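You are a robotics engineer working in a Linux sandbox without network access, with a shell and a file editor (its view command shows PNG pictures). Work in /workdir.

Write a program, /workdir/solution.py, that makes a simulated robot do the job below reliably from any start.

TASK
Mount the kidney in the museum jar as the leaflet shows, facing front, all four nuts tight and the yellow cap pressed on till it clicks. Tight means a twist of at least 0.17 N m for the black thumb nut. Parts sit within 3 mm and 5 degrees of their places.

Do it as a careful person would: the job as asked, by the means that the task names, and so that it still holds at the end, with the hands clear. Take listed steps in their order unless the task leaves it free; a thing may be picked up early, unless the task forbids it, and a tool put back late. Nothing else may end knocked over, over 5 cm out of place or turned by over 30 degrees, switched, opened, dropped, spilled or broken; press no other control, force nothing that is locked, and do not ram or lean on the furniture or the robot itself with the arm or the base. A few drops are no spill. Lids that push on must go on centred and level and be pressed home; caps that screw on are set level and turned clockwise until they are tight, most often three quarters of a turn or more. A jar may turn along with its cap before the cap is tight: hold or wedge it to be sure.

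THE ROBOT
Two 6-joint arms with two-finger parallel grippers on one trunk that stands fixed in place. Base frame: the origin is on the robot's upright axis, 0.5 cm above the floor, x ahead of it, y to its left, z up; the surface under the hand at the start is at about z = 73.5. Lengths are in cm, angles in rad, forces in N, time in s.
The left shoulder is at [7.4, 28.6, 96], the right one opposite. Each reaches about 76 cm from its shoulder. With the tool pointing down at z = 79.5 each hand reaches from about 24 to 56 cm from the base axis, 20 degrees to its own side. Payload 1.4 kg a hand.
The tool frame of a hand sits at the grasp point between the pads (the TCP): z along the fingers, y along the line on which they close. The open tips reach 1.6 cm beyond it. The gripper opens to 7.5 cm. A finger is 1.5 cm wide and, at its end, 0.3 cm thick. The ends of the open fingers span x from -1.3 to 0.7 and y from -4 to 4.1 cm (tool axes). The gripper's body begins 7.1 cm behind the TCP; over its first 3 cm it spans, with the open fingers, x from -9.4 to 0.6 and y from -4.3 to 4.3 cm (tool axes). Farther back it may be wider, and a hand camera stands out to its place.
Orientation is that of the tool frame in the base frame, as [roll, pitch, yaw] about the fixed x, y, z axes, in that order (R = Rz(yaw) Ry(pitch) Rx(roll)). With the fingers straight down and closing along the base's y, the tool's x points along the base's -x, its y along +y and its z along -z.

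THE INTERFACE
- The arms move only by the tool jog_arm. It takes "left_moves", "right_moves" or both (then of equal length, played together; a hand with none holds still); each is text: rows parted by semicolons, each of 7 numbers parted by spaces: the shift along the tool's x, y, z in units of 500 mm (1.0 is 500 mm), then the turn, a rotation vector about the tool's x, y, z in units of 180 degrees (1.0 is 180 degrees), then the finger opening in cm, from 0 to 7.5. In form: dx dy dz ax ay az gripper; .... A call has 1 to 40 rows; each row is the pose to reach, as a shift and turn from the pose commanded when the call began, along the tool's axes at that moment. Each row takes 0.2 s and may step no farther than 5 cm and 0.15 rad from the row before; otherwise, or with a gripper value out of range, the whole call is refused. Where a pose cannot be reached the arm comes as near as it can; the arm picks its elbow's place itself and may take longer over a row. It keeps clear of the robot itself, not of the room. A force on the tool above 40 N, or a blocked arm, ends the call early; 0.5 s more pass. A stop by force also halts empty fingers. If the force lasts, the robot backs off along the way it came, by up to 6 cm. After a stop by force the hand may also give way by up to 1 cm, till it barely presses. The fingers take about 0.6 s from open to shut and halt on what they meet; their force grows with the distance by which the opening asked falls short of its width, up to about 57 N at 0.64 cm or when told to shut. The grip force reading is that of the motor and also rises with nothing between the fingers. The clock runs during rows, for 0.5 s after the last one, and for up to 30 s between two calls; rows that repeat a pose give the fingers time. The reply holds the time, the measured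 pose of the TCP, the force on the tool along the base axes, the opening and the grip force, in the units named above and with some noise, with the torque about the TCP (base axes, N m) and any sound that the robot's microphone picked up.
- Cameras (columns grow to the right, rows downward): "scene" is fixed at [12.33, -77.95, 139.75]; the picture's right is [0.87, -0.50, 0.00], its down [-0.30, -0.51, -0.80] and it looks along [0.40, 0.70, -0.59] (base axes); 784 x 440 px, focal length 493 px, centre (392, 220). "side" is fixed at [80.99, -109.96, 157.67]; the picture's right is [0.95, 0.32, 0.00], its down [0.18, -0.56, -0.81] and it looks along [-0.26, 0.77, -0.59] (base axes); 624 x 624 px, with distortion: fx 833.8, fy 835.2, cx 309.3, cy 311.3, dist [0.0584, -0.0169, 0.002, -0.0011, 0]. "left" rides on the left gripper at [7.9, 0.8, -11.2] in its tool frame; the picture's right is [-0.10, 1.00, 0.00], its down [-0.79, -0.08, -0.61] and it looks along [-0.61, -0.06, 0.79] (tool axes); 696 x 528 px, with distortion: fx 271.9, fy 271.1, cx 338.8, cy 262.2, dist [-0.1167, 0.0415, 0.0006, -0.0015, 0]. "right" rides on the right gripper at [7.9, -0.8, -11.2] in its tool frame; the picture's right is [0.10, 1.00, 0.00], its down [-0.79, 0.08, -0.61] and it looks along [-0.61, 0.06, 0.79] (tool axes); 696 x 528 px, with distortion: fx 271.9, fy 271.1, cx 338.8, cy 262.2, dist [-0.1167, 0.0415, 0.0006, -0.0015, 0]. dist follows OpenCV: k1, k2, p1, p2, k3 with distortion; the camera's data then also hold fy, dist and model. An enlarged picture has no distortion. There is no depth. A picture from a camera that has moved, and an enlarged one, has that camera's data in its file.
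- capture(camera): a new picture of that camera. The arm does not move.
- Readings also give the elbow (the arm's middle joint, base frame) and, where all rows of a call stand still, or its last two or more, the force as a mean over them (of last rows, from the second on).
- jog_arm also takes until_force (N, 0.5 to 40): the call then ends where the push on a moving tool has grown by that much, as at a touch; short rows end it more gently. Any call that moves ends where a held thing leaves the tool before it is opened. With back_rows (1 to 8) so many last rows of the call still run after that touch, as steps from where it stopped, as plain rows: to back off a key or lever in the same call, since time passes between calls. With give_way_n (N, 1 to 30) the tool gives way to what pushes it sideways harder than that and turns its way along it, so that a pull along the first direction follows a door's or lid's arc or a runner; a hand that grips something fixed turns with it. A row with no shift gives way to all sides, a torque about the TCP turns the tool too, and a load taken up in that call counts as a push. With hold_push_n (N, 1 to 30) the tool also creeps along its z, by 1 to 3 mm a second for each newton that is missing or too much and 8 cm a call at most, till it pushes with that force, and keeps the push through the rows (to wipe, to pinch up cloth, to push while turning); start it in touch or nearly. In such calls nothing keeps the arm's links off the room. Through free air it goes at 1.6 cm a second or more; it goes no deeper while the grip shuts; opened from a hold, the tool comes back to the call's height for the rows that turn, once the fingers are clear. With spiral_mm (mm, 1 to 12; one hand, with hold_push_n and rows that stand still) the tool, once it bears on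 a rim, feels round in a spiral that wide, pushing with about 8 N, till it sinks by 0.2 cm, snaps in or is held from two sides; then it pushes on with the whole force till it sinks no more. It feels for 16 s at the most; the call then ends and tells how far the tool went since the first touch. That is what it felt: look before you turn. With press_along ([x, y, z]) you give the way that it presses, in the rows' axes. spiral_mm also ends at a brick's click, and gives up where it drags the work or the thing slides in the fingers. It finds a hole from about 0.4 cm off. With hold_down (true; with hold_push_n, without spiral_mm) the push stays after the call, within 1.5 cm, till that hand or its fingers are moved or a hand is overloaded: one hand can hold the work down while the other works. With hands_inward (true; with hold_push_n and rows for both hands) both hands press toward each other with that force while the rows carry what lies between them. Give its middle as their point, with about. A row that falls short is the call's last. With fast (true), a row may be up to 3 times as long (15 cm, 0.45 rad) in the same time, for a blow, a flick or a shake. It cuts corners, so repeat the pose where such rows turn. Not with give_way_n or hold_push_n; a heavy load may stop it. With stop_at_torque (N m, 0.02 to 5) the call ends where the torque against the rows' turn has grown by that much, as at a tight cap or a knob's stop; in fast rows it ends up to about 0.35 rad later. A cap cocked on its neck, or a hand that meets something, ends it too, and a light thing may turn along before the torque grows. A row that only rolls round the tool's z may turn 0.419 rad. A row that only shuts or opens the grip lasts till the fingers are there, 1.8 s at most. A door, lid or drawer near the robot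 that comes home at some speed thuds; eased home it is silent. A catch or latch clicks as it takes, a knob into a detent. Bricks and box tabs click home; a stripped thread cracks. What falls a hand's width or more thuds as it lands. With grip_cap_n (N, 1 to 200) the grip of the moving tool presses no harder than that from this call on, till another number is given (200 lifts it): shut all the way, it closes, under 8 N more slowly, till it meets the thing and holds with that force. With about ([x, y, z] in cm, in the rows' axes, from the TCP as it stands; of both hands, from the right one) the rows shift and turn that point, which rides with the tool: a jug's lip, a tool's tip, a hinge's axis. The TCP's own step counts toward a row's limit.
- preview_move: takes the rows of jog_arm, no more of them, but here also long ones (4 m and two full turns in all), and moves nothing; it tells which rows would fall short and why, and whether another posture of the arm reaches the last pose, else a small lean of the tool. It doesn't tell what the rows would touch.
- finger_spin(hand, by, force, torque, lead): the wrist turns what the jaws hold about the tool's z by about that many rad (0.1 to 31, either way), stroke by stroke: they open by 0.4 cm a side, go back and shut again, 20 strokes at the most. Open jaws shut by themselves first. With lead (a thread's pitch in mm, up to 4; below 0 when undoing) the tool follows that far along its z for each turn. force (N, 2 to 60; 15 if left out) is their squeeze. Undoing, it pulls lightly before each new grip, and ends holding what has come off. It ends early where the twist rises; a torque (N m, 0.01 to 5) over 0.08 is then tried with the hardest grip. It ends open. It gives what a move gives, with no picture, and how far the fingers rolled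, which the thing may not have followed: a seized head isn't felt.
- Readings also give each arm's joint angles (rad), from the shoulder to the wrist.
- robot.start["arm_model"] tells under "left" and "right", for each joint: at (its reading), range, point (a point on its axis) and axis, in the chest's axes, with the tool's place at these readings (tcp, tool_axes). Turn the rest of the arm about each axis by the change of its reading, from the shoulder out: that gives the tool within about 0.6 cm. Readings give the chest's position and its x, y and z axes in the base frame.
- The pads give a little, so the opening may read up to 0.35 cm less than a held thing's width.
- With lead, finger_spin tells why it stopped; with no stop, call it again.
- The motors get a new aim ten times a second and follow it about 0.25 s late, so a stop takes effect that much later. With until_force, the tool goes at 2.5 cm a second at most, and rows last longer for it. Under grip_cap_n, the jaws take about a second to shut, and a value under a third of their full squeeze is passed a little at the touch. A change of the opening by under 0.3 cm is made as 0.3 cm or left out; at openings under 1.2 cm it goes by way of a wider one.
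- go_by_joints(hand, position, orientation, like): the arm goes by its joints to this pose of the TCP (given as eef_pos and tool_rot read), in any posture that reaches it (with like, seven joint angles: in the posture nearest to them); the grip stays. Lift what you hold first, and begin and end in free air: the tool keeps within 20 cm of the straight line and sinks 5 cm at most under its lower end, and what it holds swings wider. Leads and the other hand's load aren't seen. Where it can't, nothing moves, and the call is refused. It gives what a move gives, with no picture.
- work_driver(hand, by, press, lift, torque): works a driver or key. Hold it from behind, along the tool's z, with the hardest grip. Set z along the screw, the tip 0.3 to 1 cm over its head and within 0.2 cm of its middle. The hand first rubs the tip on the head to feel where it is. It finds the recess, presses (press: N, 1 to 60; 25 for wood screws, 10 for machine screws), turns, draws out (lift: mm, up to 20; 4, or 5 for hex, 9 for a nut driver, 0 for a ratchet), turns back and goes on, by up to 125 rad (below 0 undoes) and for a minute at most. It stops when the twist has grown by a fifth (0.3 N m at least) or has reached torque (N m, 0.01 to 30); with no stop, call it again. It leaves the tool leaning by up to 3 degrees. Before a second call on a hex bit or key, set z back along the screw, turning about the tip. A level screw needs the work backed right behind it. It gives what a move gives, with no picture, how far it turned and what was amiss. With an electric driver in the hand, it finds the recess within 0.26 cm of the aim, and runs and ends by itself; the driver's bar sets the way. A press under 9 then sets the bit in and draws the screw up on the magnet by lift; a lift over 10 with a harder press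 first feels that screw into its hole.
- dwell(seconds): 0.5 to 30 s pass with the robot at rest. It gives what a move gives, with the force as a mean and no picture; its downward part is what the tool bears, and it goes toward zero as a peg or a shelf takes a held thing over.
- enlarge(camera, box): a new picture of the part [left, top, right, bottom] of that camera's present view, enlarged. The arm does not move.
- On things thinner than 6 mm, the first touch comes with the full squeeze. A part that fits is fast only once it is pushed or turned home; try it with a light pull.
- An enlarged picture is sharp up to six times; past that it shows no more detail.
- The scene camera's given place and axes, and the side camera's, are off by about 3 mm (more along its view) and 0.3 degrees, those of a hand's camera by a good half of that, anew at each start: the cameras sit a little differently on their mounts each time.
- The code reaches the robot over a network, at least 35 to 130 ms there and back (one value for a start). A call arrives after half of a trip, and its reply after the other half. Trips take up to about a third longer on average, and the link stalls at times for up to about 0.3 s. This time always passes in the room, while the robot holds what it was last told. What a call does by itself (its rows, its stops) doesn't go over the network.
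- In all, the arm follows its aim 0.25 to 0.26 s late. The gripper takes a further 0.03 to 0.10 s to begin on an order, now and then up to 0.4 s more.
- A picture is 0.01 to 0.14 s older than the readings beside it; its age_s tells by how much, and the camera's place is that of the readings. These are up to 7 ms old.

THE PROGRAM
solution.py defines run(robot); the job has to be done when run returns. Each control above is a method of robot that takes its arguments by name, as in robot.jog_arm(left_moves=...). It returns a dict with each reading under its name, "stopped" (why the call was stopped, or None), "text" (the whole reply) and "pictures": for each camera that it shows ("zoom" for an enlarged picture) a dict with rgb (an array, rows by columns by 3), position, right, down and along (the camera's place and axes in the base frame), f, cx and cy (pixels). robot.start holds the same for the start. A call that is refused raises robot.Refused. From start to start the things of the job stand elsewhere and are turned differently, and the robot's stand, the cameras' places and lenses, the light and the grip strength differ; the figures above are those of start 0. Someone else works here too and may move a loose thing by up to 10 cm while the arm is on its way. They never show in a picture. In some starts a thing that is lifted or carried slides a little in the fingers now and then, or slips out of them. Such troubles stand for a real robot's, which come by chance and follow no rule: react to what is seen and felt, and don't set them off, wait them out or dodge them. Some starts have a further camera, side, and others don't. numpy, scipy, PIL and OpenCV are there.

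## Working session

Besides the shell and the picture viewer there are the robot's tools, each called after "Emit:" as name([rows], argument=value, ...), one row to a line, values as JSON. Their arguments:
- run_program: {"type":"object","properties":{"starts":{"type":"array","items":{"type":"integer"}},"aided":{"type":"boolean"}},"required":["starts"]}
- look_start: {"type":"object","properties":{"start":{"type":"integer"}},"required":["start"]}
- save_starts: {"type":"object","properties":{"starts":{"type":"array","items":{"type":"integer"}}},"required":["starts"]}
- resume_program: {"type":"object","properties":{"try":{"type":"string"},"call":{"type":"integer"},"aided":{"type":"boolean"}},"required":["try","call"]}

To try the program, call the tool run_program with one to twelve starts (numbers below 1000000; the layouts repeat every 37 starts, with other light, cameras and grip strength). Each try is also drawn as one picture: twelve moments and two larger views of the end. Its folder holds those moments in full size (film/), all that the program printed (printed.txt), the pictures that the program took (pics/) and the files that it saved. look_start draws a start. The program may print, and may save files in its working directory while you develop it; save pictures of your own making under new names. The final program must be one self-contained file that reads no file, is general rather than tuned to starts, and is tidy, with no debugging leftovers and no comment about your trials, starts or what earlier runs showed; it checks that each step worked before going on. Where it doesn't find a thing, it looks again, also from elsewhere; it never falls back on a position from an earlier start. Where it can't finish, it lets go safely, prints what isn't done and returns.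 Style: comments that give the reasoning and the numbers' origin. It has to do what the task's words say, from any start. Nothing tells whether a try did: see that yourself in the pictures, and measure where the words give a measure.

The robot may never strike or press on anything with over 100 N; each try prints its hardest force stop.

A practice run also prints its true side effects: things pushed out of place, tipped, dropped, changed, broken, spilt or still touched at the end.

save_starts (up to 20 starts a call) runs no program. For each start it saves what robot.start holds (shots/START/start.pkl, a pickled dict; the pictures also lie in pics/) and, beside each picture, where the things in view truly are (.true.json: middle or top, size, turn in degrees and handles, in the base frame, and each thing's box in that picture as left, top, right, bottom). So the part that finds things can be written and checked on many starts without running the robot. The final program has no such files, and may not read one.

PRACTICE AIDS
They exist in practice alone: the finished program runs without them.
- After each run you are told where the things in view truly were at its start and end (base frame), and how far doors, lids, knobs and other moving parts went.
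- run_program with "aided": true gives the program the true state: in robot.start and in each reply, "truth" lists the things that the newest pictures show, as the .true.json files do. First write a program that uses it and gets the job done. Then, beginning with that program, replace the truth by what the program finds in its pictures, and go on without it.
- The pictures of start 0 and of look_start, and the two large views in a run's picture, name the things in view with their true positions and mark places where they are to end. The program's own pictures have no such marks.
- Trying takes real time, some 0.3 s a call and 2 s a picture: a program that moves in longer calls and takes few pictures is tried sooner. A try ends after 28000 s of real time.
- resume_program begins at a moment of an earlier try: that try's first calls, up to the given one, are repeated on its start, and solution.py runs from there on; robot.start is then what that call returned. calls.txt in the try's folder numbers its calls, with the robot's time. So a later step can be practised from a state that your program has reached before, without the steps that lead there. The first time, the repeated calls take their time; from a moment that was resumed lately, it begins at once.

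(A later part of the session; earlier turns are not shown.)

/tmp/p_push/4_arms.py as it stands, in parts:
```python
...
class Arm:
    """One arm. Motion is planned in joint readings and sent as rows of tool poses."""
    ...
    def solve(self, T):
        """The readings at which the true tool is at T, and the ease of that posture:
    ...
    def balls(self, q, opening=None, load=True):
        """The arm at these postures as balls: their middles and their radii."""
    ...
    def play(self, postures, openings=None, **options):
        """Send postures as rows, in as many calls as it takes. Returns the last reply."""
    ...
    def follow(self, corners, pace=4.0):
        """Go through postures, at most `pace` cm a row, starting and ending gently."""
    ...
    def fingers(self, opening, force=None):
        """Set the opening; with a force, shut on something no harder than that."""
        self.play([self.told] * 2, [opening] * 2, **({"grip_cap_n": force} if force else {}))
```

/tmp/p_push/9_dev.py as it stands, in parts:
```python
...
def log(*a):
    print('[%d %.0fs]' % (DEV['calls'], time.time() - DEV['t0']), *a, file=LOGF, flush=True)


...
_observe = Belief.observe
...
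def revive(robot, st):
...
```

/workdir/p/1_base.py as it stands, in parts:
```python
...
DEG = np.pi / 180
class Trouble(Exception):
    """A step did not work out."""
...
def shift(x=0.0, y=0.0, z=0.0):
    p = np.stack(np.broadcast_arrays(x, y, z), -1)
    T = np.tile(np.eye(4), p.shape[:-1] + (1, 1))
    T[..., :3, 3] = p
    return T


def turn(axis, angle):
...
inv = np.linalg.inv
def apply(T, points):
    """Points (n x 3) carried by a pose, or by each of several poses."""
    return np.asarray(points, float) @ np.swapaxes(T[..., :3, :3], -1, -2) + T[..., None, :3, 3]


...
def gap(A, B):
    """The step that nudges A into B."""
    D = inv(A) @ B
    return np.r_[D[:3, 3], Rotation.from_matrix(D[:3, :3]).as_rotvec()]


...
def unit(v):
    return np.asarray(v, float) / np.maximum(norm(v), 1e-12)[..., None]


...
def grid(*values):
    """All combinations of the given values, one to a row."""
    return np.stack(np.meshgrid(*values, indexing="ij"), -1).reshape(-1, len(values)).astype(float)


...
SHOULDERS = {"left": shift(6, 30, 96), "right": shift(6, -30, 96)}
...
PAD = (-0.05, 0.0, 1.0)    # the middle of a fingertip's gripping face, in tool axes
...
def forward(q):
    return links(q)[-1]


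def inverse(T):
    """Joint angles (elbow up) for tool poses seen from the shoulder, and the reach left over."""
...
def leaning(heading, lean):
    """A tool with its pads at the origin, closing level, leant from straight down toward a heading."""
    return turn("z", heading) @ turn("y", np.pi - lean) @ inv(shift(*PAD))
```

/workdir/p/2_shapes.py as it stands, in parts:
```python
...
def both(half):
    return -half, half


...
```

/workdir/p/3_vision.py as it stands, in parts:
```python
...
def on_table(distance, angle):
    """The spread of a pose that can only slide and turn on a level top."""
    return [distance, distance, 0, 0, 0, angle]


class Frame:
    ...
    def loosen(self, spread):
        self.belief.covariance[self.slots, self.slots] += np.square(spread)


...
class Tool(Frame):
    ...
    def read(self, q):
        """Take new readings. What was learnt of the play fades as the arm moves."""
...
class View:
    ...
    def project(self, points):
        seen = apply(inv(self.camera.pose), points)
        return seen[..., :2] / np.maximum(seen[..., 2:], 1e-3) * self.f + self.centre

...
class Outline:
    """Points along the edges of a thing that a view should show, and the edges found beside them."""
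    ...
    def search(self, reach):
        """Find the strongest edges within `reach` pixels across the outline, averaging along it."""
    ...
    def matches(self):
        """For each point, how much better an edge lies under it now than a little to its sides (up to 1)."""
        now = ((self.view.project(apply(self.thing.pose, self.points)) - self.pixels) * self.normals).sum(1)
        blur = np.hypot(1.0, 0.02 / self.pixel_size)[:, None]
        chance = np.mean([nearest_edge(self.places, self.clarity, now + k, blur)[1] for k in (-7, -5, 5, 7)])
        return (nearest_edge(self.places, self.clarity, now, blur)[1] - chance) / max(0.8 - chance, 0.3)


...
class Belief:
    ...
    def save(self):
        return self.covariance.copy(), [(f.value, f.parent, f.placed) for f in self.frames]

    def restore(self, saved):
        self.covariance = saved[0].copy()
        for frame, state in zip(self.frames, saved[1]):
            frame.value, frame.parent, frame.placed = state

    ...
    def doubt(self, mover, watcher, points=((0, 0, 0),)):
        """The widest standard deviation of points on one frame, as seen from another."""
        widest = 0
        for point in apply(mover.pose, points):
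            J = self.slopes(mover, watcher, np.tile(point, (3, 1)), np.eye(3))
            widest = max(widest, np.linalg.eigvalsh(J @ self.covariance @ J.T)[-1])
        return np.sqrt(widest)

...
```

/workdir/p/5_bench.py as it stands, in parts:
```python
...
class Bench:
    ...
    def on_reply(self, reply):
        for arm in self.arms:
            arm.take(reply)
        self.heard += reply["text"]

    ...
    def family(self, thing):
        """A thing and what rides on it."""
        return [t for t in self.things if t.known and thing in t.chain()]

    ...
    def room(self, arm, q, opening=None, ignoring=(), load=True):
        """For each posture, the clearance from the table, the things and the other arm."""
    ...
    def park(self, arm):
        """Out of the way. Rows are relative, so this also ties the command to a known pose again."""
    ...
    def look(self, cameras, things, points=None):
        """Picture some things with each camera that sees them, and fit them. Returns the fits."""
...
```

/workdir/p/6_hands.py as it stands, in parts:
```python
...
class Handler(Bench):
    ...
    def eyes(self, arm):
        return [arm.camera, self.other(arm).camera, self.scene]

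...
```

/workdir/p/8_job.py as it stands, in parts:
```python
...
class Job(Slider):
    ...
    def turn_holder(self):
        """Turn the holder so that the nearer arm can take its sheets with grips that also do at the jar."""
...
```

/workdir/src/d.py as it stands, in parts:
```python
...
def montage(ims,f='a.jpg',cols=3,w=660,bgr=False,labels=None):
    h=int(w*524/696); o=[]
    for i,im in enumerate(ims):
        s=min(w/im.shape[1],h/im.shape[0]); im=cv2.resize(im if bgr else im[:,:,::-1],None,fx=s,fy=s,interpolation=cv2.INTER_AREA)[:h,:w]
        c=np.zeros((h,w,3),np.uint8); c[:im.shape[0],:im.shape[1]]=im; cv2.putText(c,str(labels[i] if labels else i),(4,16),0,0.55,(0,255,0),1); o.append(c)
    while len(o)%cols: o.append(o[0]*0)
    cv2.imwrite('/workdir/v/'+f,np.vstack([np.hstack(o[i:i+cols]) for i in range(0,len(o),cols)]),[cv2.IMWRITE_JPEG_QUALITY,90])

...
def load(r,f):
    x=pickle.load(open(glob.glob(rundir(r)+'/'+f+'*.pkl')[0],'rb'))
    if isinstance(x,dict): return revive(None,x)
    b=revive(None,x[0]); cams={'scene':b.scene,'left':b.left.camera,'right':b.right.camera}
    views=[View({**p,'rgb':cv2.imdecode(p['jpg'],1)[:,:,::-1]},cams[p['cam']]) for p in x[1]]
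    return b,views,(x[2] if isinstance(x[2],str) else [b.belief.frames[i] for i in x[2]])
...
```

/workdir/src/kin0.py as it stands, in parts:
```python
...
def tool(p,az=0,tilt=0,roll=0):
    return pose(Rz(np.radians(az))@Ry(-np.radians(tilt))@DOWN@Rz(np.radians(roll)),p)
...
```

```bash
cd /workdir && ./L 030.14 'STEP 2' 'guess|rub|lower|inspect' 170 | head -42;  ./L 030.14 'STEP 4' 'guess|rub|lower|inspect' 170 | head -24; ./L 030.14 '\[1946' 'guess|rub|lower|inspect' 120 | head -24
```

```text
[44 51s] ===== STEP 2 the blue plate in the rear groove clock 36.2
[44 51s] plan jar -5.682224051256689 2.277168634208698 (array([ 0., 0., 16.]), 'left', '(-6.70 -0.85 14.18 | 180.0 55.0 -90.0)')
[49 55s] o010 0.2s l:0.75 jar (56.93 -1.55 0.00 | 0.0 -0.0 -102.3) d0.09
[55 59s] o011 0.2s l:0.75 jar (56.93 -1.56 0.00 | 0.0 -0.0 -102.2) d0.01
[62 65s] slide 0.6 0.4 of 2.0 (-0.10 0.05 -0.04 | 0.1 0.4 3.2) 2.99 [-0.06 0.02 -0.67]
[63 67s] slide 1.2 1.0 of 2.0 (-0.22 0.00 -0.14 | 0.1 0.9 7.9) 3.02 [-0.05 -0.1 -0.68]
[64 67s] slide 1.8 1.5 of 2.0 (-0.24 -0.19 -0.17 | -0.1 1.3 12.3) 3.02 [-0.11 -0.01 -0.79]
[65 68s] slide 2.3 1.9 of 2.0 (-0.14 -0.48 -0.17 | -0.6 1.2 15.8) 3.02 [-0.07 -0.03 -0.82]
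[69 72s] o012 0.5s s:0.71 r:0.80 l:0.79 jar (56.08 -1.56 0.00 | 0.0 -0.0 -90.5) d0.47
[70 73s] slide 2.8 1.9 of 2.0 (-0.16 -0.86 -0.23 | -1.1 1.6 19.9) 3.06 [-0.13 -0.02 -0.76]
[77 80s] o013 0.6s l:0.79 r:0.79 s:0.69 jar (55.88 -1.64 0.00 | -0.0 -0.0 -86.7) d0.14
[77 80s] plan jar 2.2617179159359013 2.277168634208698 False
[77 80s] plan holder -17.26653520181147 2.031847180032835 (array([ 0.16, 2.01, 35.89]), 'left', '(-5.59 -2.93 3.22 | -180.0 49.0 -139.0)')
[88 89s] o014 0.2s l:0.87/0.90/0.84 holder (66.79 16.30 -0.00 | 0.0 -0.0 -103.3) d0.02; blue p (-0.02 3.60 0.78 | 0.0 -0.0 -0.2) d0.01; kidney (0.00 -2.45 0.78 | 1.3 0.0 
[91 91s] o015 0.2s l:0.88/0.90/0.82 holder (66.80 16.29 -0.00 | 0.0 -0.0 -103.3) d0.01; blue p (-0.03 3.60 0.78 | 0.0 -0.0 -0.1) d0.01; kidney (0.00 -2.45 0.78 | 1.4 0.0 
[95 95s] slide 0.6 0.6 of 4.8 (-0.20 0.07 0.03 | 0.3 0.1 4.4) 4.18 [-0.04 0.27 -0.11]
[96 95s] slide 1.2 1.1 of 4.8 (-0.35 -0.09 0.00 | 0.3 0.1 8.1) 4.18 [ 0.07 0.32 -0.22]
[97 96s] slide 1.8 1.7 of 4.8 (-0.66 -0.17 -0.04 | 0.0 -0.0 12.8) 4.18 [ 0.2 0.31 -0.1 ]
[98 98s] slide 2.4 2.2 of 4.8 (-0.80 -0.10 0.03 | 0.3 -0.1 17.2) 4.18 [ 0.18 0.32 -0.17]
[99 99s] slide 3.0 2.9 of 4.8 (-1.11 -0.26 -0.01 | 0.2 -0.0 21.6) 4.18 [ 0.13 0.22 -0.08]
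[100 100s] slide 3.6 3.3 of 4.8 (-1.07 -0.27 -0.01 | 0.2 -0.0 25.3) 4.18 [ 0.12 0.28 -0.19]
[101 101s] slide 4.2 4.0 of 4.8 (-1.49 -0.31 -0.00 | 0.2 -0.1 30.4) 4.18 [ 0.13 -0.13 -0.03]
[102 101s] slide 4.8 4.5 of 4.8 (-1.62 -0.33 -0.04 | 0.2 -0.0 34.5) 4.18 [ 0.14 0. -0.08]
[103 102s] slide 5.1 4.8 of 4.8 (-1.66 -0.30 0.04 | 0.4 -0.1 37.0) 4.18 [-0.02 -0.07 -0.15]
[107 108s] o016 2.7s s:0.82/0.85/0.68 r:0.81/0.56/0.63 l:0.81/0.97/0.80 holder (66.82 17.93 0.00 | 0.0 -0.0 -66.4) d0.09; blue p (-0.02 3.62 0.78 | 0.1 0.0 -0.2) d0.02; k
[114 118s] o017 2.7s l:0.85/0.95/0.83 r:0.83/0.59/0.68 s:0.82/0.84/0.75 holder (66.82 17.96 0.00 | 0.0 -0.0 -66.4) d0.02; blue p (-0.01 3.63 0.78 | 0.1 0.0 -0.3) d0.01; k
[114 118s] plan holder 1.9873394141543024 2.031847180032835 False
[114 118s] grip left 3.0183556762578956 (-2.50 0.00 10.86 | 180.0 81.0 180.0)
[119 124s] o018 0.4s l:0.77/0.94/0.57 holder (66.82 17.99 0.00 | 0.0 -0.0 -66.3) d0.03; blue p (-0.01 3.62 0.78 | 0.1 0.0 -0.2) d0.00; kidney (-0.00 -2.42 0.78 | 1.5 -0.0
[123 127s] o019 0.5s l:0.73/0.90/0.51 holder (66.82 17.99 0.00 | 0.0 -0.0 -66.3) d0.01; blue p (-0.02 3.62 0.78 | 0.1 -0.0 -0.2) d0.00; kidney (-0.01 -2.42 0.78 | 1.5 -0.
[126 129s] shut 0.43
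[136 143s] o020 0.6s l:0.93/0.68 r:0.96/0.67 s:0.95/0.71 blue p (10.12 0.05 4.09 | -179.6 -81.0 179.8) d0.18; jar (55.95 -1.55 0.00 | -0.0 0.0 -86.7) d0.08
[149 155s] o021 1.0s l:0.91/0.61 r:0.95/0.63 s:0.95/0.75 blue p (10.14 0.04 4.12 | -179.5 -81.0 179.7) d0.03; jar (55.96 -1.57 0.00 | 0.0 0.0 -86.7) d0.02
[161 165s] o022 0.8s l:0.93/0.64 r:0.96/0.62 s:0.95/0.74 blue p (10.14 0.04 4.12 | -179.7 -81.0 179.8) d0.00; jar (55.97 -1.57 0.00 | 0.0 0.0 -86.7) d0.01
[190 189s] o023 0.9s l:0.92/0.68 r:0.96/0.63 s:0.96/0.73 blue p (10.14 0.04 4.13 | -179.8 -81.0 -180.0) d0.01; jar (55.98 -1.57 0.00 | 0.0 0.0 -86.7) d0.01
[199 197s] o024 0.8s l:0.92/0.66 r:0.95/0.62 s:0.96/0.73 blue p (10.14 0.04 4.12 | -179.8 -81.0 -180.0) d0.01; jar (55.99 -1.58 0.00 | 0.0 0.0 -86.7) d0.01
[229 223s] o025 1.1s l:0.92/0.64 r:0.96/0.63 s:0.95/0.72 blue p (10.14 0.04 4.12 | -179.9 -81.1 -179.9) d0.01; jar (55.99 -1.57 0.00 | 0.0 0.0 -86.7) d0.01
[251 246s] o026 0.9s l:0.93/0.62 r:0.96/0.62 s:0.96/0.74 blue p (10.14 0.05 4.12 | -179.9 -81.1 -179.9) d0.01; jar (55.99 -1.58 0.00 | 0.0 0.0 -86.7) d0.01
[272 268s] o027 2.2s l:0.93/0.58 r:0.95/0.63 s:0.96/0.72 blue p (10.15 0.05 4.10 | -179.8 -81.1 180.0) d0.02; jar (55.99 -1.58 0.00 | 0.0 0.0 -86.7) d0.00
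[292 289s] o028 0.9s l:0.93/0.64 r:0.96/0.64 s:0.96/0.73 blue p (10.15 0.05 4.11 | 179.8 -81.1 -179.5) d0.01; jar (56.00 -1.58 0.00 | 0.0 0.0 -86.7) d0.01
[312 310s] o029 1.1s l:0.93/0.63 r:0.96/0.62 s:0.96/0.72 blue p (10.16 0.03 4.07 | 179.6 -81.3 -179.4) d0.05; jar (56.00 -1.58 0.00 | 0.0 0.0 -86.7) d0.00
[332 333s] o030 3.2s l:0.93/0.59 r:0.95/0.63 s:0.96/0.73 blue p (10.16 0.05 4.06 | 179.8 -81.3 -179.6) d0.02; jar (56.00 -1.58 0.00 | 0.0 0.0 -86.7) d0.00
[1139 1161s] ===== STEP 4 putting the holder back clock 1105.8
[1139 1162s] plan holder -2.489602596022494 -0.0 (array([ 0.1 , -1.56, -37.35]), 'left', '(-5.30 -4.02 3.30 | -180.0 43.0 -114.7)')
[1146 1170s] o112 0.4s l:0.63 holder (66.85 17.90 -0.00 | 0.0 -0.0 -66.0) d0.01
[1151 1173s] o113 0.1s l:0.71 holder (66.85 17.91 -0.00 | 0.0 -0.0 -66.0) d0.01
[1162 1181s] slide 0.6 0.5 of 4.8 (0.02 0.01 -0.04 | -0.4 -0.1 -3.9) 2.99 [-0.04 0.06 0.18]
[1163 1182s] slide 1.2 1.1 of 4.8 (0.36 -0.09 -0.01 | -0.3 -0.2 -8.7) 2.99 [0.04 0.08 0.09]
[1164 1183s] slide 1.8 1.8 of 4.8 (0.62 -0.34 0.04 | -0.3 -0.1 -13.6) 2.99 [0.08 0.09 0.01]
[1165 1184s] slide 2.4 2.3 of 4.8 (0.64 -0.34 -0.03 | -0.4 -0.1 -18.1) 2.99 [-0.05 -0.08 0.05]
[1166 1185s] slide 3.0 2.9 of 4.8 (0.88 -0.45 -0.01 | -0.4 -0.2 -22.7) 2.99 [-0.06 -0.1 0.05]
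[1167 1186s] slide 3.6 3.6 of 4.8 (1.16 -0.54 -0.06 | -0.3 -0.1 -27.4) 2.99 [-0.1 -0.06 0.05]
[1168 1187s] slide 4.2 4.1 of 4.8 (1.19 -0.53 -0.02 | -0.3 -0.2 -32.0) 3.02 [-0.17 0.2 0.03]
[1169 1187s] slide 4.8 4.7 of 4.8 (1.35 -0.58 -0.07 | -0.4 -0.2 -36.6) 3.02 [-0.17 -0.1 -0.02]
[1173 1190s] o114 0.4s s:0.76 r:0.72 l:0.87 holder (66.21 16.04 -0.00 | 0.0 -0.0 -109.6) d0.78
[1180 1196s] o115 0.4s l:0.89 r:0.72 s:0.78 holder (66.21 16.07 -0.00 | 0.0 -0.0 -109.6) d0.03
[1180 1196s] plan holder -0.41424126803696537 -0.0 False
[1180 1196s] ===== STEP 5 turning the jar for its lid clock 1154.1
[1180 1196s] ===== STEP 6 the gasket on the jar clock 1154.1
[1180 1196s] grip left 3.469272562261139 (0.77 4.05 1.04 | 180.0 47.5 -0.0)
[1192 1204s] o116 0.1s l:0.97 gasket (52.20 25.97 1.40 | 0.0 0.0 -114.8) d0.00
[1195 1206s] o117 0.1s l:0.95 gasket (52.20 25.97 1.40 | 0.0 0.0 -114.8) d0.00
[1204 1212s] shut 2.45
[1218 1249s] o118 8.5s l:0.89/0.73/0.81/0.63 r:0.89/0.71/0.67/0.58 s:0.94/0.84/0.90/0.62 gasket (0.53 4.03 1.84 | -178.0 47.9 0.5) d0.58; jar (56.07 -1.77 0.00 | 0.0 0.0 
[1224 1270s] o119 7.0s l:0.89/0.75/0.83/0.66 r:0.89/0.72/0.69/0.57 s:0.94/0.83/0.91/0.59 gasket (0.53 4.03 1.84 | -178.0 47.9 0.5) d0.00; jar (56.08 -1.78 0.00 | 0.0 0.0 
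[1230 1287s] o120 5.0s l:0.89/0.78/0.80/0.67 r:0.90/0.75/0.76/0.57 s:0.96/0.83/0.91/0.67 gasket (0.53 4.03 1.84 | -178.1 48.0 0.4) d0.01; jar (56.07 -1.79 0.00 | 0.0 0.0 
[1946 2776s] o186 1.2s r:0.59/0.26/0.19/0.84/0.80/0.36/-/0.77 jar (56.12 -1.67 0.00 | 0.0 -0.0 -87.1) d0.01; blue p (0.0
[1946 2776s] gap 0.044
[1953 2795s] o187 1.3s r:0.63/0.30/0.12/0.86/0.83/0.53/-/0.79 jar (56.12 -1.68 0.00 | 0.0 -0.0 -87.1) d0.01; blue p (0.0
[1953 2795s] gap 0.024
[1960 2820s] o188 1.2s r:0.76/0.39/-0.02/0.84/0.83/0.78/-/0.74 jar (56.12 -1.68 0.00 | 0.0 -0.0 -87.1) d0.00; blue p (0.
[1960 2820s] gap 0.010
[1963 2832s] twist 0.04 0.04 2.38
[1964 2837s] twist 0.05 0.05 2.38
[1965 2843s] twist 0.14 0.14 2.38
[1966 2848s] twist 0.23 0.23 2.38
[1967 2852s] twist 0.23 0.23 2.38
[1968 2856s] twist 0.12 0.12 2.27
[1969 2862s] twist 0.27 0.27 2.2
[1970 2869s] twist 0.26 0.26 2.23
[1971 2872s] twist 0.43 0.43 2.23
[1972 2878s] twist 0.38 0.38 2.23
[1975 2883s] o189 1.0s r:0.72/0.62/-/0.74/0.69/-/0.67/- jar (56.07 -1.66 0.00 | 0.0 -0.0 -87.9) d0.06; blue p (0.01 1.90
[1975 2883s] TROUBLE I don't see the nut where it should be
```

```bash
cd /workdir && cat > t3.py <<'E'
def run(robot):
    b=Job(robot); a=b.left
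    b.park(a)
    def T_at(r): return SHOULDERS['left']@turn('z',0.5)@shift(r,0,-8)@leaning(-0.5,50*DEG)
    rs=np.arange(40,80,0.01); es=np.array([inverse(inv(SHOULDERS['left'])@T_at(r))[1] for r in rs])
    for e in (6,3,2,1.5,1,.7,.5,.35,.2,.1,.03):
        T=T_at(rs[np.argmin(abs(es-e))]); q=inverse(inv(SHOULDERS['left'])@T)[0]
        a.follow(q)
        for i in range(3):
            a.play([q]*3); A=SHOULDERS['left']@forward(a.q)
            print(e,'%.2f'%inverse(forward(a.q))[1],(turn('z',-.5)@(A-T))[:3,3],(q-a.q)*1e3)
    d=unit((T_at(60)-T_at(50))[:3,3]); dl=T[:3,:3].T@d
    for k in range(5):
        r=b.robot.jog_arm(left_moves='; '.join(['%f %f %f 0 0 0 7.5'%tuple(dl*.5/50)]*3)); b.on_reply(r); A=SHOULDERS['left']@forward(a.q)
        print('beyond',.5*(k+1),'%.2f'%inverse(forward(a.q))[1],(turn('z',-.5)@(A-T))[:3,3],gap(T,A)[3:]/DEG,r['stopped'],r['text'][:150] if k==4 else '')
E
./mk t3.py
```

```text
(no output)
```

Emit:
run_program(starts=[0], aided=true)

```text
start 0: the program ran to its end; ended at 60 s after 51 calls; force stops 0; side effects: none; picture: runs/031_start0/film.png
truly, at the start (base frame, cm): blue backing plate middle [73.2, 9.0, 79.9], turned -118.0 degrees; kidney mount middle [67.0, 12.3, 79.9], turned -118.0 degrees; red fibre gasket middle [43.6, 21.0, 75.1], turned -111.0 degrees; clear jar lid middle [54.9, -39.5, 74.9], turned 77.0 degrees; black thumb nut middle [39.3, -16.7, 74.2], turned 158.0 degrees; black thumb nut middle [35.1, -21.5, 74.2], turned 26.0 degrees; black thumb nut middle [45.5, -19.0, 74.2], turned -27.0 degrees; black thumb nut middle [44.5, -24.4, 74.2], turned 146.0 degrees; yellow filler cap middle [35.7, -38.6, 74.3], turned -18.0 degrees; museum jar middle [50.3, -6.7, 81.8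], turned -96.0 degrees; gasket rest middle [43.6, 21.0, 74.2], turned -111.0 degrees
truly, at the end (base frame, cm): blue backing plate middle [73.2, 9.0, 79.9], turned -118.0 degrees; kidney mount middle [67.0, 12.3, 79.9], turned -118.0 degrees; red fibre gasket middle [43.6, 21.0, 75.1], turned -111.0 degrees; clear jar lid middle [54.9, -39.5, 74.9], turned 77.0 degrees; black thumb nut middle [39.3, -16.7, 74.2], turned 158.0 degrees; black thumb nut middle [35.1, -21.5, 74.2], turned 26.0 degrees; black thumb nut middle [45.5, -19.0, 74.2], turned -27.0 degrees; black thumb nut middle [44.5, -24.4, 74.2], turned 146.0 degrees; yellow filler cap middle [35.7, -38.6, 74.3], turned -18.0 degrees; museum jar middle [50.3, -6.7, 81.8], turned -96.0 degrees
05   1.97]
3 3.11 [0.07 0.04 0.37] [ -0.62  10.99 -12.77  14.34   0.05   1.97]
3 3.11 [0.07 0.04 0.37] [ -0.62  10.99 -12.77  14.34   0.05   1.97]
2 2.17 [0.02 0.09 0.46] [ -1.84  17.39 -22.74  19.13   1.55   0.66]
2 2.17 [0.02 0.09 0.46] [ -1.84  17.39 -22.74  19.13   1.55   0.66]
2 2.16 [0.03 0.09 0.46] [ -1.75  17.26 -22.6   19.35   1.52   0.64]
1.5 1.66 [0.03 0.12 0.38] [ -2.42  17.17 -25.6   21.65   2.23   0.02]
1.5 1.66 [0.03 0.12 0.38] [ -2.42  17.17 -25.6   21.65   2.23   0.02]
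1.5 1.66 [0.03 0.12 0.38] [ -2.42  17.17 -25.6   21.65   2.23   0.02]
1 1.19 [-0.    0.13  0.38] [ -2.68  22.41 -35.75  26.13   2.68  -0.63]
1 1.19 [-0.    0.13  0.38] [ -2.68  22.41 -35.75  26.13   2.68  -0.63]
1 1.19 [-0.    0.13  0.38] [ -2.68  22.41 -35.75  26.13   2.68  -0.63]
0.7 0.80 [0.07 0.16 0.36] [ -3.19  15.62 -23.28  19.29   3.72  -1.17]
0.7 0.80 [0.07 0.16 0.36] [ -3.19  15.62 -23.28  19.29   3.72  -1.17]
0.7 0.80 [0.07 0.16 0.36] [ -3.19  15.62 -23.28  19.29   3.72  -1.17]
0.5 0.66 [0.03 0.17 0.35] [ -3.29  24.69 -42.3   30.18   3.2   -1.32]
0.5 0.66 [0.03 0.17 0.35] [ -3.29  24.69 -42.3   30.18   3.2   -1.32]
0.5 0.66 [0.03 0.17 0.35] [ -3.29  24.69 -42.3   30.18   3.2   -1.32]
0.35 0.30 [ 0.15 -0.07  0.42] [ 0.28 -3.48 18.23 -6.06  4.35 -1.6 ]
0.35 0.30 [ 0.15 -0.07  0.42] [ 0.28 -3.48 18.23 -6.06  4.35 -1.6 ]
0.35 0.30 [ 0.15 -0.07  0.42] [ 0.28 -3.48 18.23 -6.06  4.35 -1.6 ]
0.2 0.18 [ 0.08 -0.17  0.33] [ 1.23  0.38  8.08 -1.92  6.56 -1.7 ]
0.2 0.18 [ 0.08 -0.17  0.33] [ 1.23  0.38  8.08 -1.92  6.56 -1.7 ]
0.2 0.18 [ 0.08 -0.17  0.33] [ 1.23  0.38  8.08 -1.92  6.56 -1.7 ]
0.1 0.18 [-0.02 -0.17  0.33] [  1.08  25.21 -41.82  23.1    6.67  -1.82]
0.1 0.18 [-0.02 -0.17  0.33] [  1.08  25.21 -41.82  23.1    6.67  -1.82]
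0.1 0.18 [-0.02 -0.17  0.33] [  1.08  25.21 -41.82  23.1    6.67  -1.82]
0.03 0.08 [ 0.05 -0.25  0.38] [  2.4   24.44 -40.11  24.41   6.83  -2.01]
0.03 0.08 [ 0.05 -0.25  0.38] [  2.4   24.44 -40.11  24.41   6.83  -2.01]
0.03 0.08 [ 0.05 -0.25  0.38] [  2.4   24.44 -40.11  24.41   6.83  -2.01]
beyond 0.5 0.05 [ 0.12 -0.25  0.4 ] [ 0.26 -0.64  0.45] None 
beyond 1.0 0.02 [ 0.14 -0.16  0.23] [ 0.23 -0.56  0.36] None 
beyond 1.5 0.02 [ 0.14 -0.16  0.26] [ 0.22 -0.58  0.37] None 
beyond 2.0 0.02 [ 0.14 -0.16  0.26] [ 0.22 -0.58  0.37] None 
beyond 2.5 0.02 [ 0.16 -0.11  0.14] [ 0.12 -0.47  0.33] None clock: 60.4
left_eef_pos: [63.81, 61.9, 88.74]
left_tool_rot: [3.136, 0.882, 3.133]
left_force: [-0.4, -0.1, -0.2]
left_ft_torque: [0.01, -0.03, -0.06
```

```bash
cd /workdir && cat > t2.py <<'E'
def run(robot):
    b=revive(robot,'/workdir/runs/030_start0/cp_02.pkl')
    _k=Arm.kick
    def kick(s,T,force=(0,0,0)):
        r=_k(s,T,force); log('kick',(apply(inv(b.holder.pose)@s.pose,[PAD])-apply(inv(b.holder.pose)@T,[PAD]))[0],r*1e3,s.trim*1e3,s.solve(T)[1]); return r
    Arm.kick=kick
    _p=Job.pinch
    def pinch(s,arm,thing,w,f):
        for o in (3.7,3.3,3.0,2.7):
            arm.fingers(o); log('W',o,arm.width,apply(inv(b.holder.pose)@arm.pose,[PAD]))
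            st=s.belief.save(); thing.loosen(on_table(.3,.03)); s.look(s.eyes(arm),s.family(thing),apply(arm.pose,grid(both(2),both(2),(-1,2)))); s.belief.restore(st)
        raise Trouble('x')
    Job.pinch=pinch
    try: b.turn_holder()
    except Trouble: pass
E
./mk t2.py
```

```text
(no output)
```

Emit:
resume_program(try="030_start0", call=43)

```text
start 0: the program ran to its end; ended at 86 s after 43 calls; force stops 0; side effects: jar holder is still touched; picture: runs/032_start0/film.png
truly, at the start (base frame, cm): blue backing plate middle [73.2, 9.0, 79.9], turned -118.0 degrees; kidney mount middle [67.0, 12.3, 79.9], turned -118.0 degrees; red fibre gasket middle [43.6, 21.0, 75.1], turned -111.0 degrees; clear jar lid middle [54.9, -39.5, 74.9], turned 77.0 degrees; black thumb nut middle [39.3, -16.7, 74.2], turned 158.0 degrees; black thumb nut middle [35.1, -21.5, 74.2], turned 26.0 degrees; black thumb nut middle [45.5, -19.0, 74.2], turned -27.0 degrees; black thumb nut middle [44.5, -24.4, 74.2], turned 146.0 degrees; yellow filler cap middle [35.7, -38.6, 74.3], turned -18.0 degrees; museum jar middle [50.3, -6.7, 81.8], turned -96.0 degrees; gasket rest middle [43.6, 21.0, 74.2], turned -111.0 degrees
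truly, at the end (base frame, cm): blue backing plate middle [73.5, 9.1, 79.9], turned -119.0 degrees; kidney mount middle [67.3, 12.5, 79.9], turned -119.0 degrees; red fibre gasket middle [43.6, 21.0, 75.1], turned -111.0 degrees; clear jar lid middle [54.9, -39.5, 74.9], turned 77.0 degrees; black thumb nut middle [39.3, -16.7, 74.2], turned 158.0 degrees; black thumb nut middle [35.1, -21.5, 74.2], turned 26.0 degrees; black thumb nut middle [45.5, -19.0, 74.2], turned -27.0 degrees; black thumb nut middle [44.5, -24.4, 74.2], turned 146.0 degrees; yellow filler cap middle [35.7, -38.6, 74.3], turned -18.0 degrees; plate holder middle [70.4, 10.9, 75.2], turned -119.0 degrees; gasket rest middle [43.6, 21.0, 74.2], turned -111.0 degrees; museum jar middle [50.3, -6.7, 81.8], turned -96.0 degrees
```

```bash
cd /workdir && ./L 032.0 'plan' 'guess' 140; ./m 032.0 4 480 'o01[2-5]_l' 'o01[2-5]_r' 'o01[2-5]_s'
```

```text
[43 17s] plan holder -24.992523751047685 1.8144891202402134 (array([-2., 0., 52.]), 'left', '(-5.33 -4.08 3.22 | 180.0 49.0 -114.7)')
[46 20s] kick [-0.03 -0.18 -0.02] [ -0.64 8.93 -16.83 5.84 -3.76 0.57] [0. 0. 0. 0. 0. 0.] 2.2601876234282017
[47 20s] kick [-0.17 0.14 0.32] [ 0.88 -1.18 14.68 -9.63 -3.78 0.62] [ 0. 3.01 -12.74 1.66 -0.56 0.09] 2.2601876234282017
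[48 21s] kick [ 0.01 -0.15 -0.33] [ 1.65 0.47 -12.93 9.49 -0.65 0.64] [ 0. 2.83 -1.93 -3.41 -1.13 0.18] 2.2601876234282017
[49 21s] kick [ 0.03 -0.14 -0.28] [ -1.54 1.29 -13.35 9.56 0.96 0.55] [ 0. 2.9 -11.17 1.53 -1.23 0.28] 2.2601876234282017
[50 22s] kick [-0.08 0.13 0.28] [ -1.65 -2.85 16.08 -11.34 1.31 -1.39] [ 0. 3.1 -20.79 6.54 -1.09 0.36] 2.2601876234282017
[51 22s] kick [-0.11 0.03 0.11] [-1.72 2.33 -1.18 2.3 -2.84 0.62] [ 0. 2.67 -8.72 -0.06 -0.89 0.15] 2.2601876234282017
[53 24s] o010 0.2s l:0.79/-/0.75 holder (69.99 10.39 0.00 | 0.0 -0.0 -117.5) d0.37; blue p (-0.03 3.62 0.78 | 0.1 0.0 -0.1) d0.00; kidney (-
[55 25s] kick [-0.07 0.06 0.11] [-0.53 2.27 -2.01 4.26 -0.35 0.24] [ 0. 3.02 -8.89 0.28 -1.32 0.24] 1.4155497490871554
[56 26s] kick [-0.12 0.14 0.17] [-2.47 -4.75 14.82 -5.93 -0.54 0.24] [ 0. 3.36 -9.2 0.92 -1.37 0.28] 1.4155497937020343
[57 26s] kick [ 0.02 -0.17 -0.45] [ -0.38 1.17 -18.9 14.29 -0.28 0.42] [ 0. 2.65 1.74 -0.82 -1.45 0.31] 1.4155498633583719
[58 27s] kick [-0.03 -0.05 -0.1 ] [ 1.21 -3.52 5.07 -5.23 -1.52 0.25] [ 0. 2.82 -12.87 8.44 -1.49 0.38] 1.41554990038955
[60 28s] o011 0.2s l:0.80/-/0.66 holder (70.00 10.39 0.00 | 0.0 -0.0 -117.5) d0.01; blue p (-0.03 3.62 0.78 | 0.1 0.0 -0.1) d0.00; kidney (0
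[61 29s] kick [-0.06 -0.03 0.1 ] [-0.39 2.43 -2.38 0.39 4.24 -1.97] [ 0. 2.29 -10.7 7.33 -1.72 0.42] 1.384035690507595
[63 32s] kick [ 0.32 -0.32 -0.43] [ -0.09 24.39 -62.17 26.65 1.24 2.2 ] [ 0. 2.66 -11.06 7.39 -1.08 0.12] 0.17667444417334366
[64 33s] kick [ 0.38 -0.27 0.06] [ 5.95 -3.17 17.23 -33.29 1.06 0.05] [ 0. 19.58 -50. 27.78 -0.9 0.45] 0.17668353319269414
[65 34s] kick [ 0.46 -0.01 -0.06] [ 3.19 -29.8 60.27 -40.47 11.62 2.02] [ 0. 19.1 -36.89 1.42 -0.74 0.46] 0.1766861550591372
[66 35s] kick [ 0.33 -0.04 -0.35] [ 1.73 -1.28 -10.03 6.8 3.05 0.31] [ 0. -2.69 14.95 -31.41 6.2 0.76] 0.176688616919769
[67 35s] W 3.7 3.7 [[-4.68 -3.38 2.3 ]]
[71 43s] o012 4.2s l:0.05/-/0.03 r:0.74/0.84/0.53 s:0.84/0.86/0.65 holder (70.17 10.41 0.00 | 0.0 0.0 -118.4) d0.17; blue p (-0.03 3.62 0.78
[72 46s] W 3.3 3.31 [[-4.68 -3.38 2.31]]
[76 54s] o013 4.4s l:0.04/-/-0.02 r:0.75/0.81/0.49 s:0.83/0.86/0.65 holder (70.26 10.48 0.00 | 0.0 0.0 -118.9) d0.27; blue p (-0.04 3.61 0.7
[77 58s] W 3.0 3.06 [[-4.65 -3.34 2.28]]
[81 66s] o014 4.9s l:0.01/-/-0.01 r:0.74/0.82/0.50 s:0.84/0.85/0.56 holder (70.30 10.52 -0.00 | 0.0 0.0 -119.2) d0.32; blue p (-0.04 3.61 0.
[82 71s] W 2.7 3.04 [[-4.65 -3.33 2.26]]
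[86 79s] o015 4.6s l:0.51/-/0.61 r:0.74/0.81/0.43 s:0.83/0.86/0.60 holder (70.27 10.58 0.00 | 0.0 -0.0 -119.3) d0.33; blue p (-0.04 3.61 0.7
[86 79s] TROUBLE x
```

View /workdir/v/m.jpg

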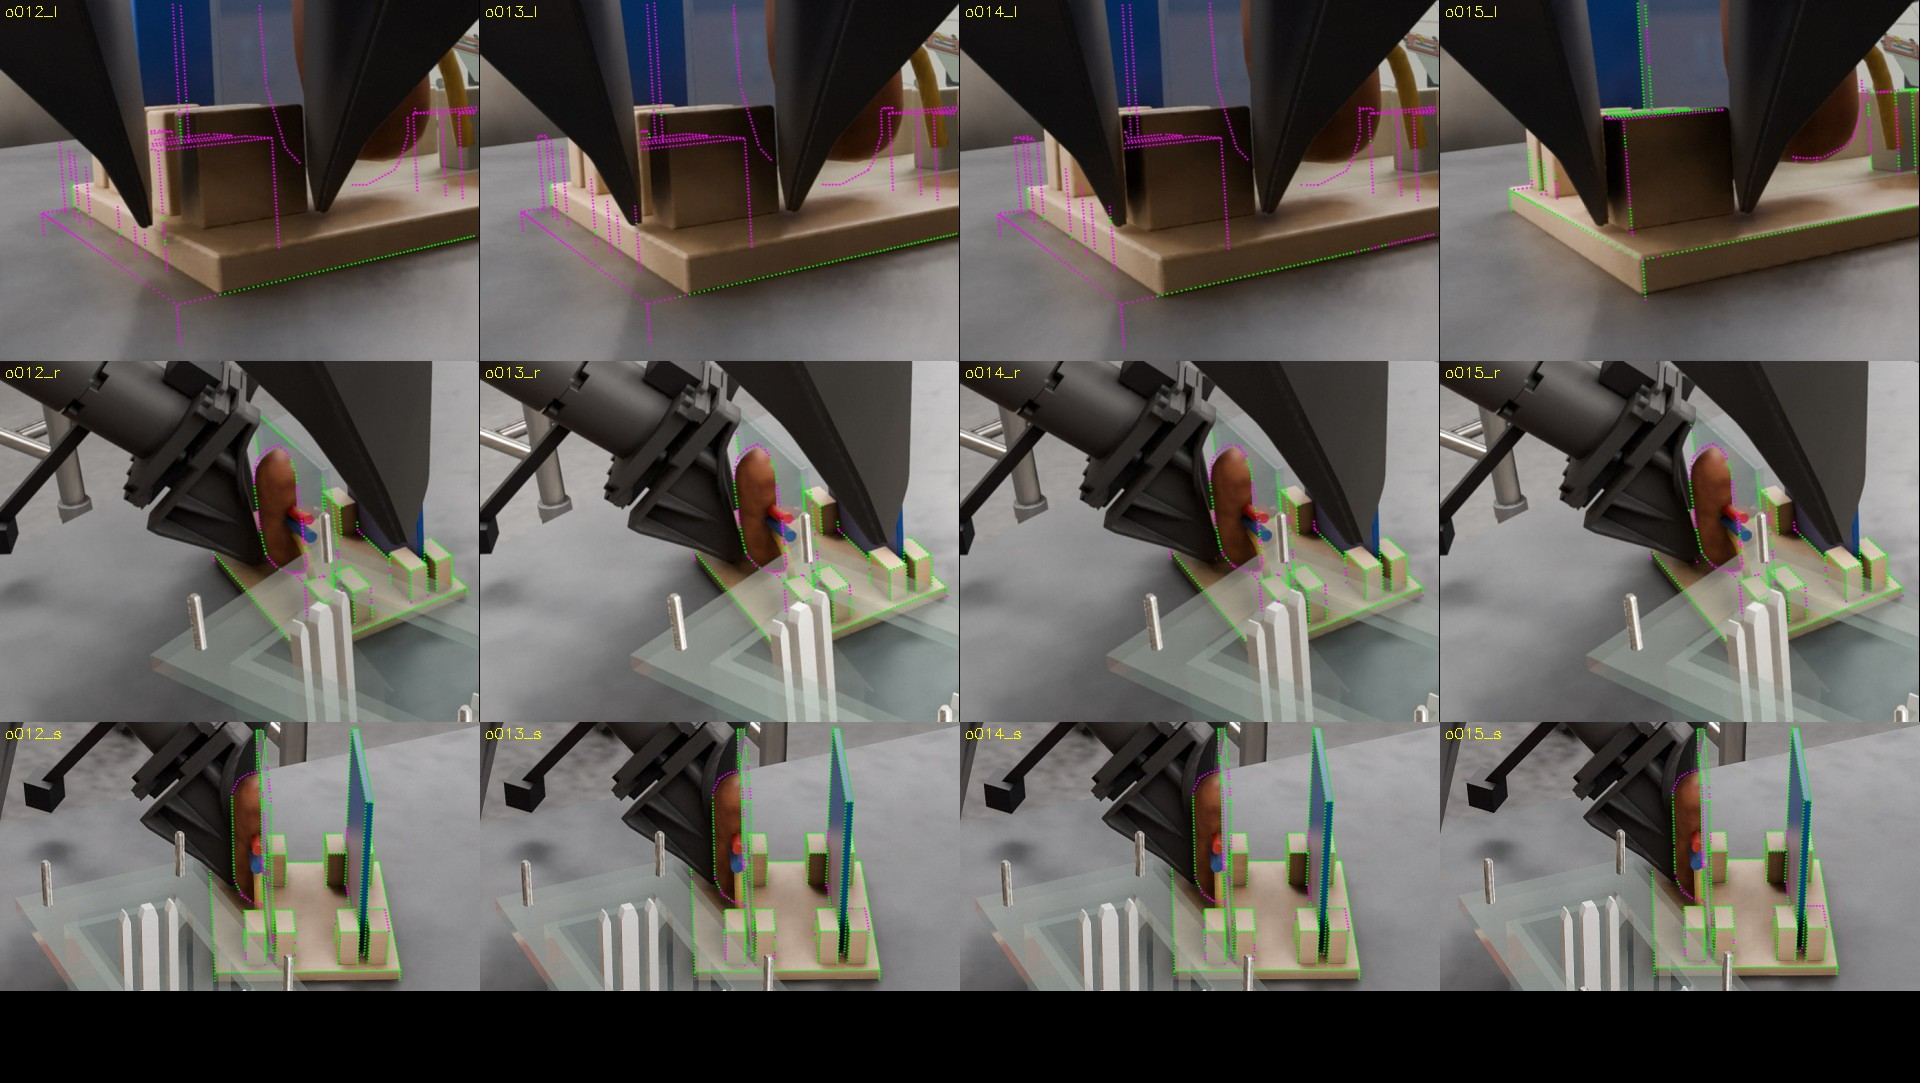

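```bash
cd /workdir && cat > src/pr.py <<'E'
# prior overlay: pr.py RUN.start sNNN...
exec(open('/workdir/src/d.py').read())
ims=[]
for f in sys.argv[2:]:
    b,views,things=load(sys.argv[1],f)
    for a in b.arms: print(a.side,'q',a.q,'val',a.tool.value.reshape(3,6)*1e3,a.tool.slack)
    for v in views:
        im=v.rgb.copy(); s=[]
        for t in things:
            o=Outline(v,t)
            if len(o.points)>=12:
                o.search(10); m=o.matches(); s.append('%.2f(%.2f)'%(m@o.weight/o.weight.sum(),b.belief.doubt(t,v.camera)))
                for p,k in zip(o.pixels,m): cv2.circle(im,tuple(int(x*8) for x in p),7,(0,255,0) if k>.4 else (255,0,255),-1,cv2.LINE_AA,3)
        print(f,v.camera.name,s); ims.append(im)
montage(ims,'m.jpg',min(len(ims),3),520)
E
python3 src/pr.py 032.0 s011 s012
```

```text
left q [-0.06  1.3  -0.86  0.51 -0.59  0.61] val [[ -0.22  -5.47   2.34 -42.11 -18.92  23.62]
 [ -0.01  -0.01   0.     0.     0.01   0.12]
 [  1.86   0.58   0.81   6.7    7.11   0.  ]] 0.23838547771347973
right q [ 0.21 -0.22 -0.06  1.38 -0.01  0.03] val [[  0.28  -0.95  -1.62   1.66  -4.79 -71.03]
 [  0.01  -0.    -0.     0.    -0.02  -0.12]
 [  2.01   0.8    0.79   7.01   7.    -0.  ]] 0.8886844240528066
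s011 left ['0.45(0.10)', '0.37(0.10)']
left q [-0.1   1.47 -1.15  0.62 -0.58  0.58] val [[ -0.18  -5.91   1.8  -42.79 -19.13  23.29]
 [  0.01  -0.     0.     0.01   0.01   0.01]
 [  2.19   0.54   0.81   6.81   7.44   0.  ]] -0.04947757249707757
right q [ 0.21 -0.22 -0.06  1.38 -0.01  0.03] val [[  0.28  -0.9   -1.6    1.46  -4.84 -71.  ]
 [  0.01  -0.    -0.     0.    -0.02  -0.12]
 [  2.01   0.8    0.79   7.01   7.    -0.  ]] 0.8886844240528066
s012 left ['-0.02(0.31)', '0.02(0.32)']
s012 right ['0.45(0.30)', '0.15(0.32)', '0.33(0.31)']
s012 scene ['0.36(0.30)', '0.20(0.32)', '0.30(0.31)']
```

View /workdir/v/m.jpg

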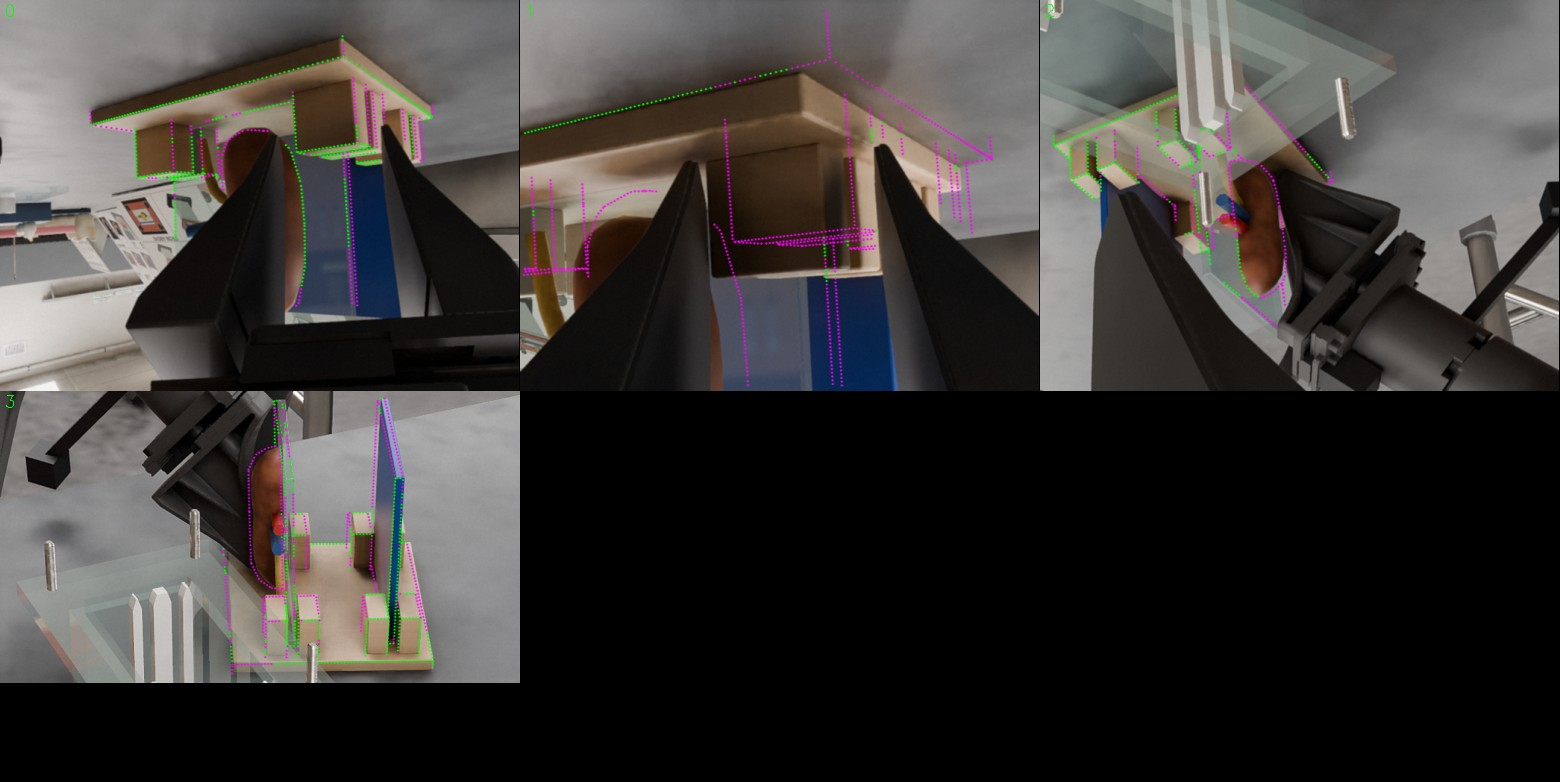

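```bash
cd /workdir && cat > src/e11.py <<'E'
exec(open('/workdir/src/d.py').read())
for f in sys.argv[2:]:
    b,views,things=load(sys.argv[1],f)
    a=b.left; T0=a.pose; v0=a.tool.value.copy()
    if len(views)>1: _observe(b.belief,views[1:],things)
    T0=a.pose
    a.tool.loosen(np.r_[np.zeros(6),np.full(6,.02),np.zeros(6)])
    fits=_observe(b.belief,views[:1],things)
    print(f,[np.round(x,2) for x in fits.values()],'dq',(a.tool.value-v0).reshape(3,6)[:2].sum(0)*1e3,'dT',gap(T0,a.pose)*[1,1,1,57,57,57],'pad',apply(inv(b.holder.pose)@a.pose,[PAD]))
    print('   room',b.room(a,a.q,ignoring=[b.holder,b.mount,b.right]), a.force,a.torque)
E
python3 src/e11.py 032.0 s011 s012 s013 s015; python3 src/e11.py 029.0 s012 s013
```

```text
s011 [array([0.8]), array([], dtype=float64), array([0.67])] dq [ 1.62 -1.78  2.45  1.05  1.89  2.25] dT [ 0.08  0.07 -0.09 -0.11  0.12  0.01] pad [[-5.96 -5.33  3.68]]
   room 2.9040794271706574 [-0.7  1.2  0.7] [ 0.   -0.05 -0.04]
s012 [array([0.54]), array([], dtype=float64), array([0.74])] dq [ 18.64  19.35  -6.39 -17.62 -12.02  -9.97] dT [ 0.93  0.82  0.   -0.37 -0.6  -1.19] pad [[-5.51 -3.81  1.61]]
   room 0.8037586009601938 [-2.2  0.1 -0.2] [-0.04  0.09  0.  ]
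s013 [array([0.46]), array([], dtype=float64), array([0.69])] dq [ 15.73  11.88   1.12 -11.66   6.36 -16.03] dT [ 1.    0.77 -0.11 -0.95  0.22 -1.55] pad [[-5.4  -4.08  1.63]]
   room 0.826033370817882 [-2.3 -0.9  0.4] [0.02 0.08 0.03]
s015 [array([0.59]), array([], dtype=float64), array([0.67])] dq [ 15.7   21.   -15.49  -7.36  -7.02   1.72] dT [ 0.84  0.81  0.02 -0.41 -0.28 -0.59] pad [[-5.23 -3.81  1.64]]
   room 0.8565994483927284 [ 1.9 -0.2  0.5] [-0.02  0.08 -0.01]
s012 [array([0.7]), array([], dtype=float64), array([0.72])] dq [ 14.21  16.76 -11.09  -5.82  -5.86  -6.22] dT [ 0.76  0.65 -0.02 -0.34 -0.2  -0.94] pad [[-5.84 -4.06  1.87]]
   room 1.0757035924353602 [ 0.9 -0.2  0.1] [-0.01  0.06 -0.06]
s013 [array([0.76]), array([], dtype=float64), array([0.44])] dq [16.83 13.61 -9.69 -0.16  3.9  -1.25] dT [ 0.92  0.87 -0.22 -0.79  0.32 -0.86] pad [[-7.09 -4.42  2.89]]
   room 2.1161049300643384 [-2.2 -0.2 -0.5] [0.03 0.07 0.02]
```

```bash
cd /workdir && cat > src/e12.py <<'E'
exec(open('/workdir/src/d.py').read())
ims=[]
for f in sys.argv[2:]:
    b,views,things=load(sys.argv[1],f)
    _observe(b.belief,views[1:],things)
    for v in views[1:]:
        im=cv2.convertScaleAbs(v.rgb,alpha=1.6)
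        for a in b.arms:
            P,r=a.balls(a.q)
            for p in v.project(P[r==0]).clip(-999,9999): cv2.circle(im,tuple(int(x*8) for x in p),9,(0,255,0),-1,cv2.LINE_AA,3)
        ims.append(im)
montage(ims,'m.jpg',2,780)
E
python3 src/e12.py 032.0 s012
```

```text
(no output)
```

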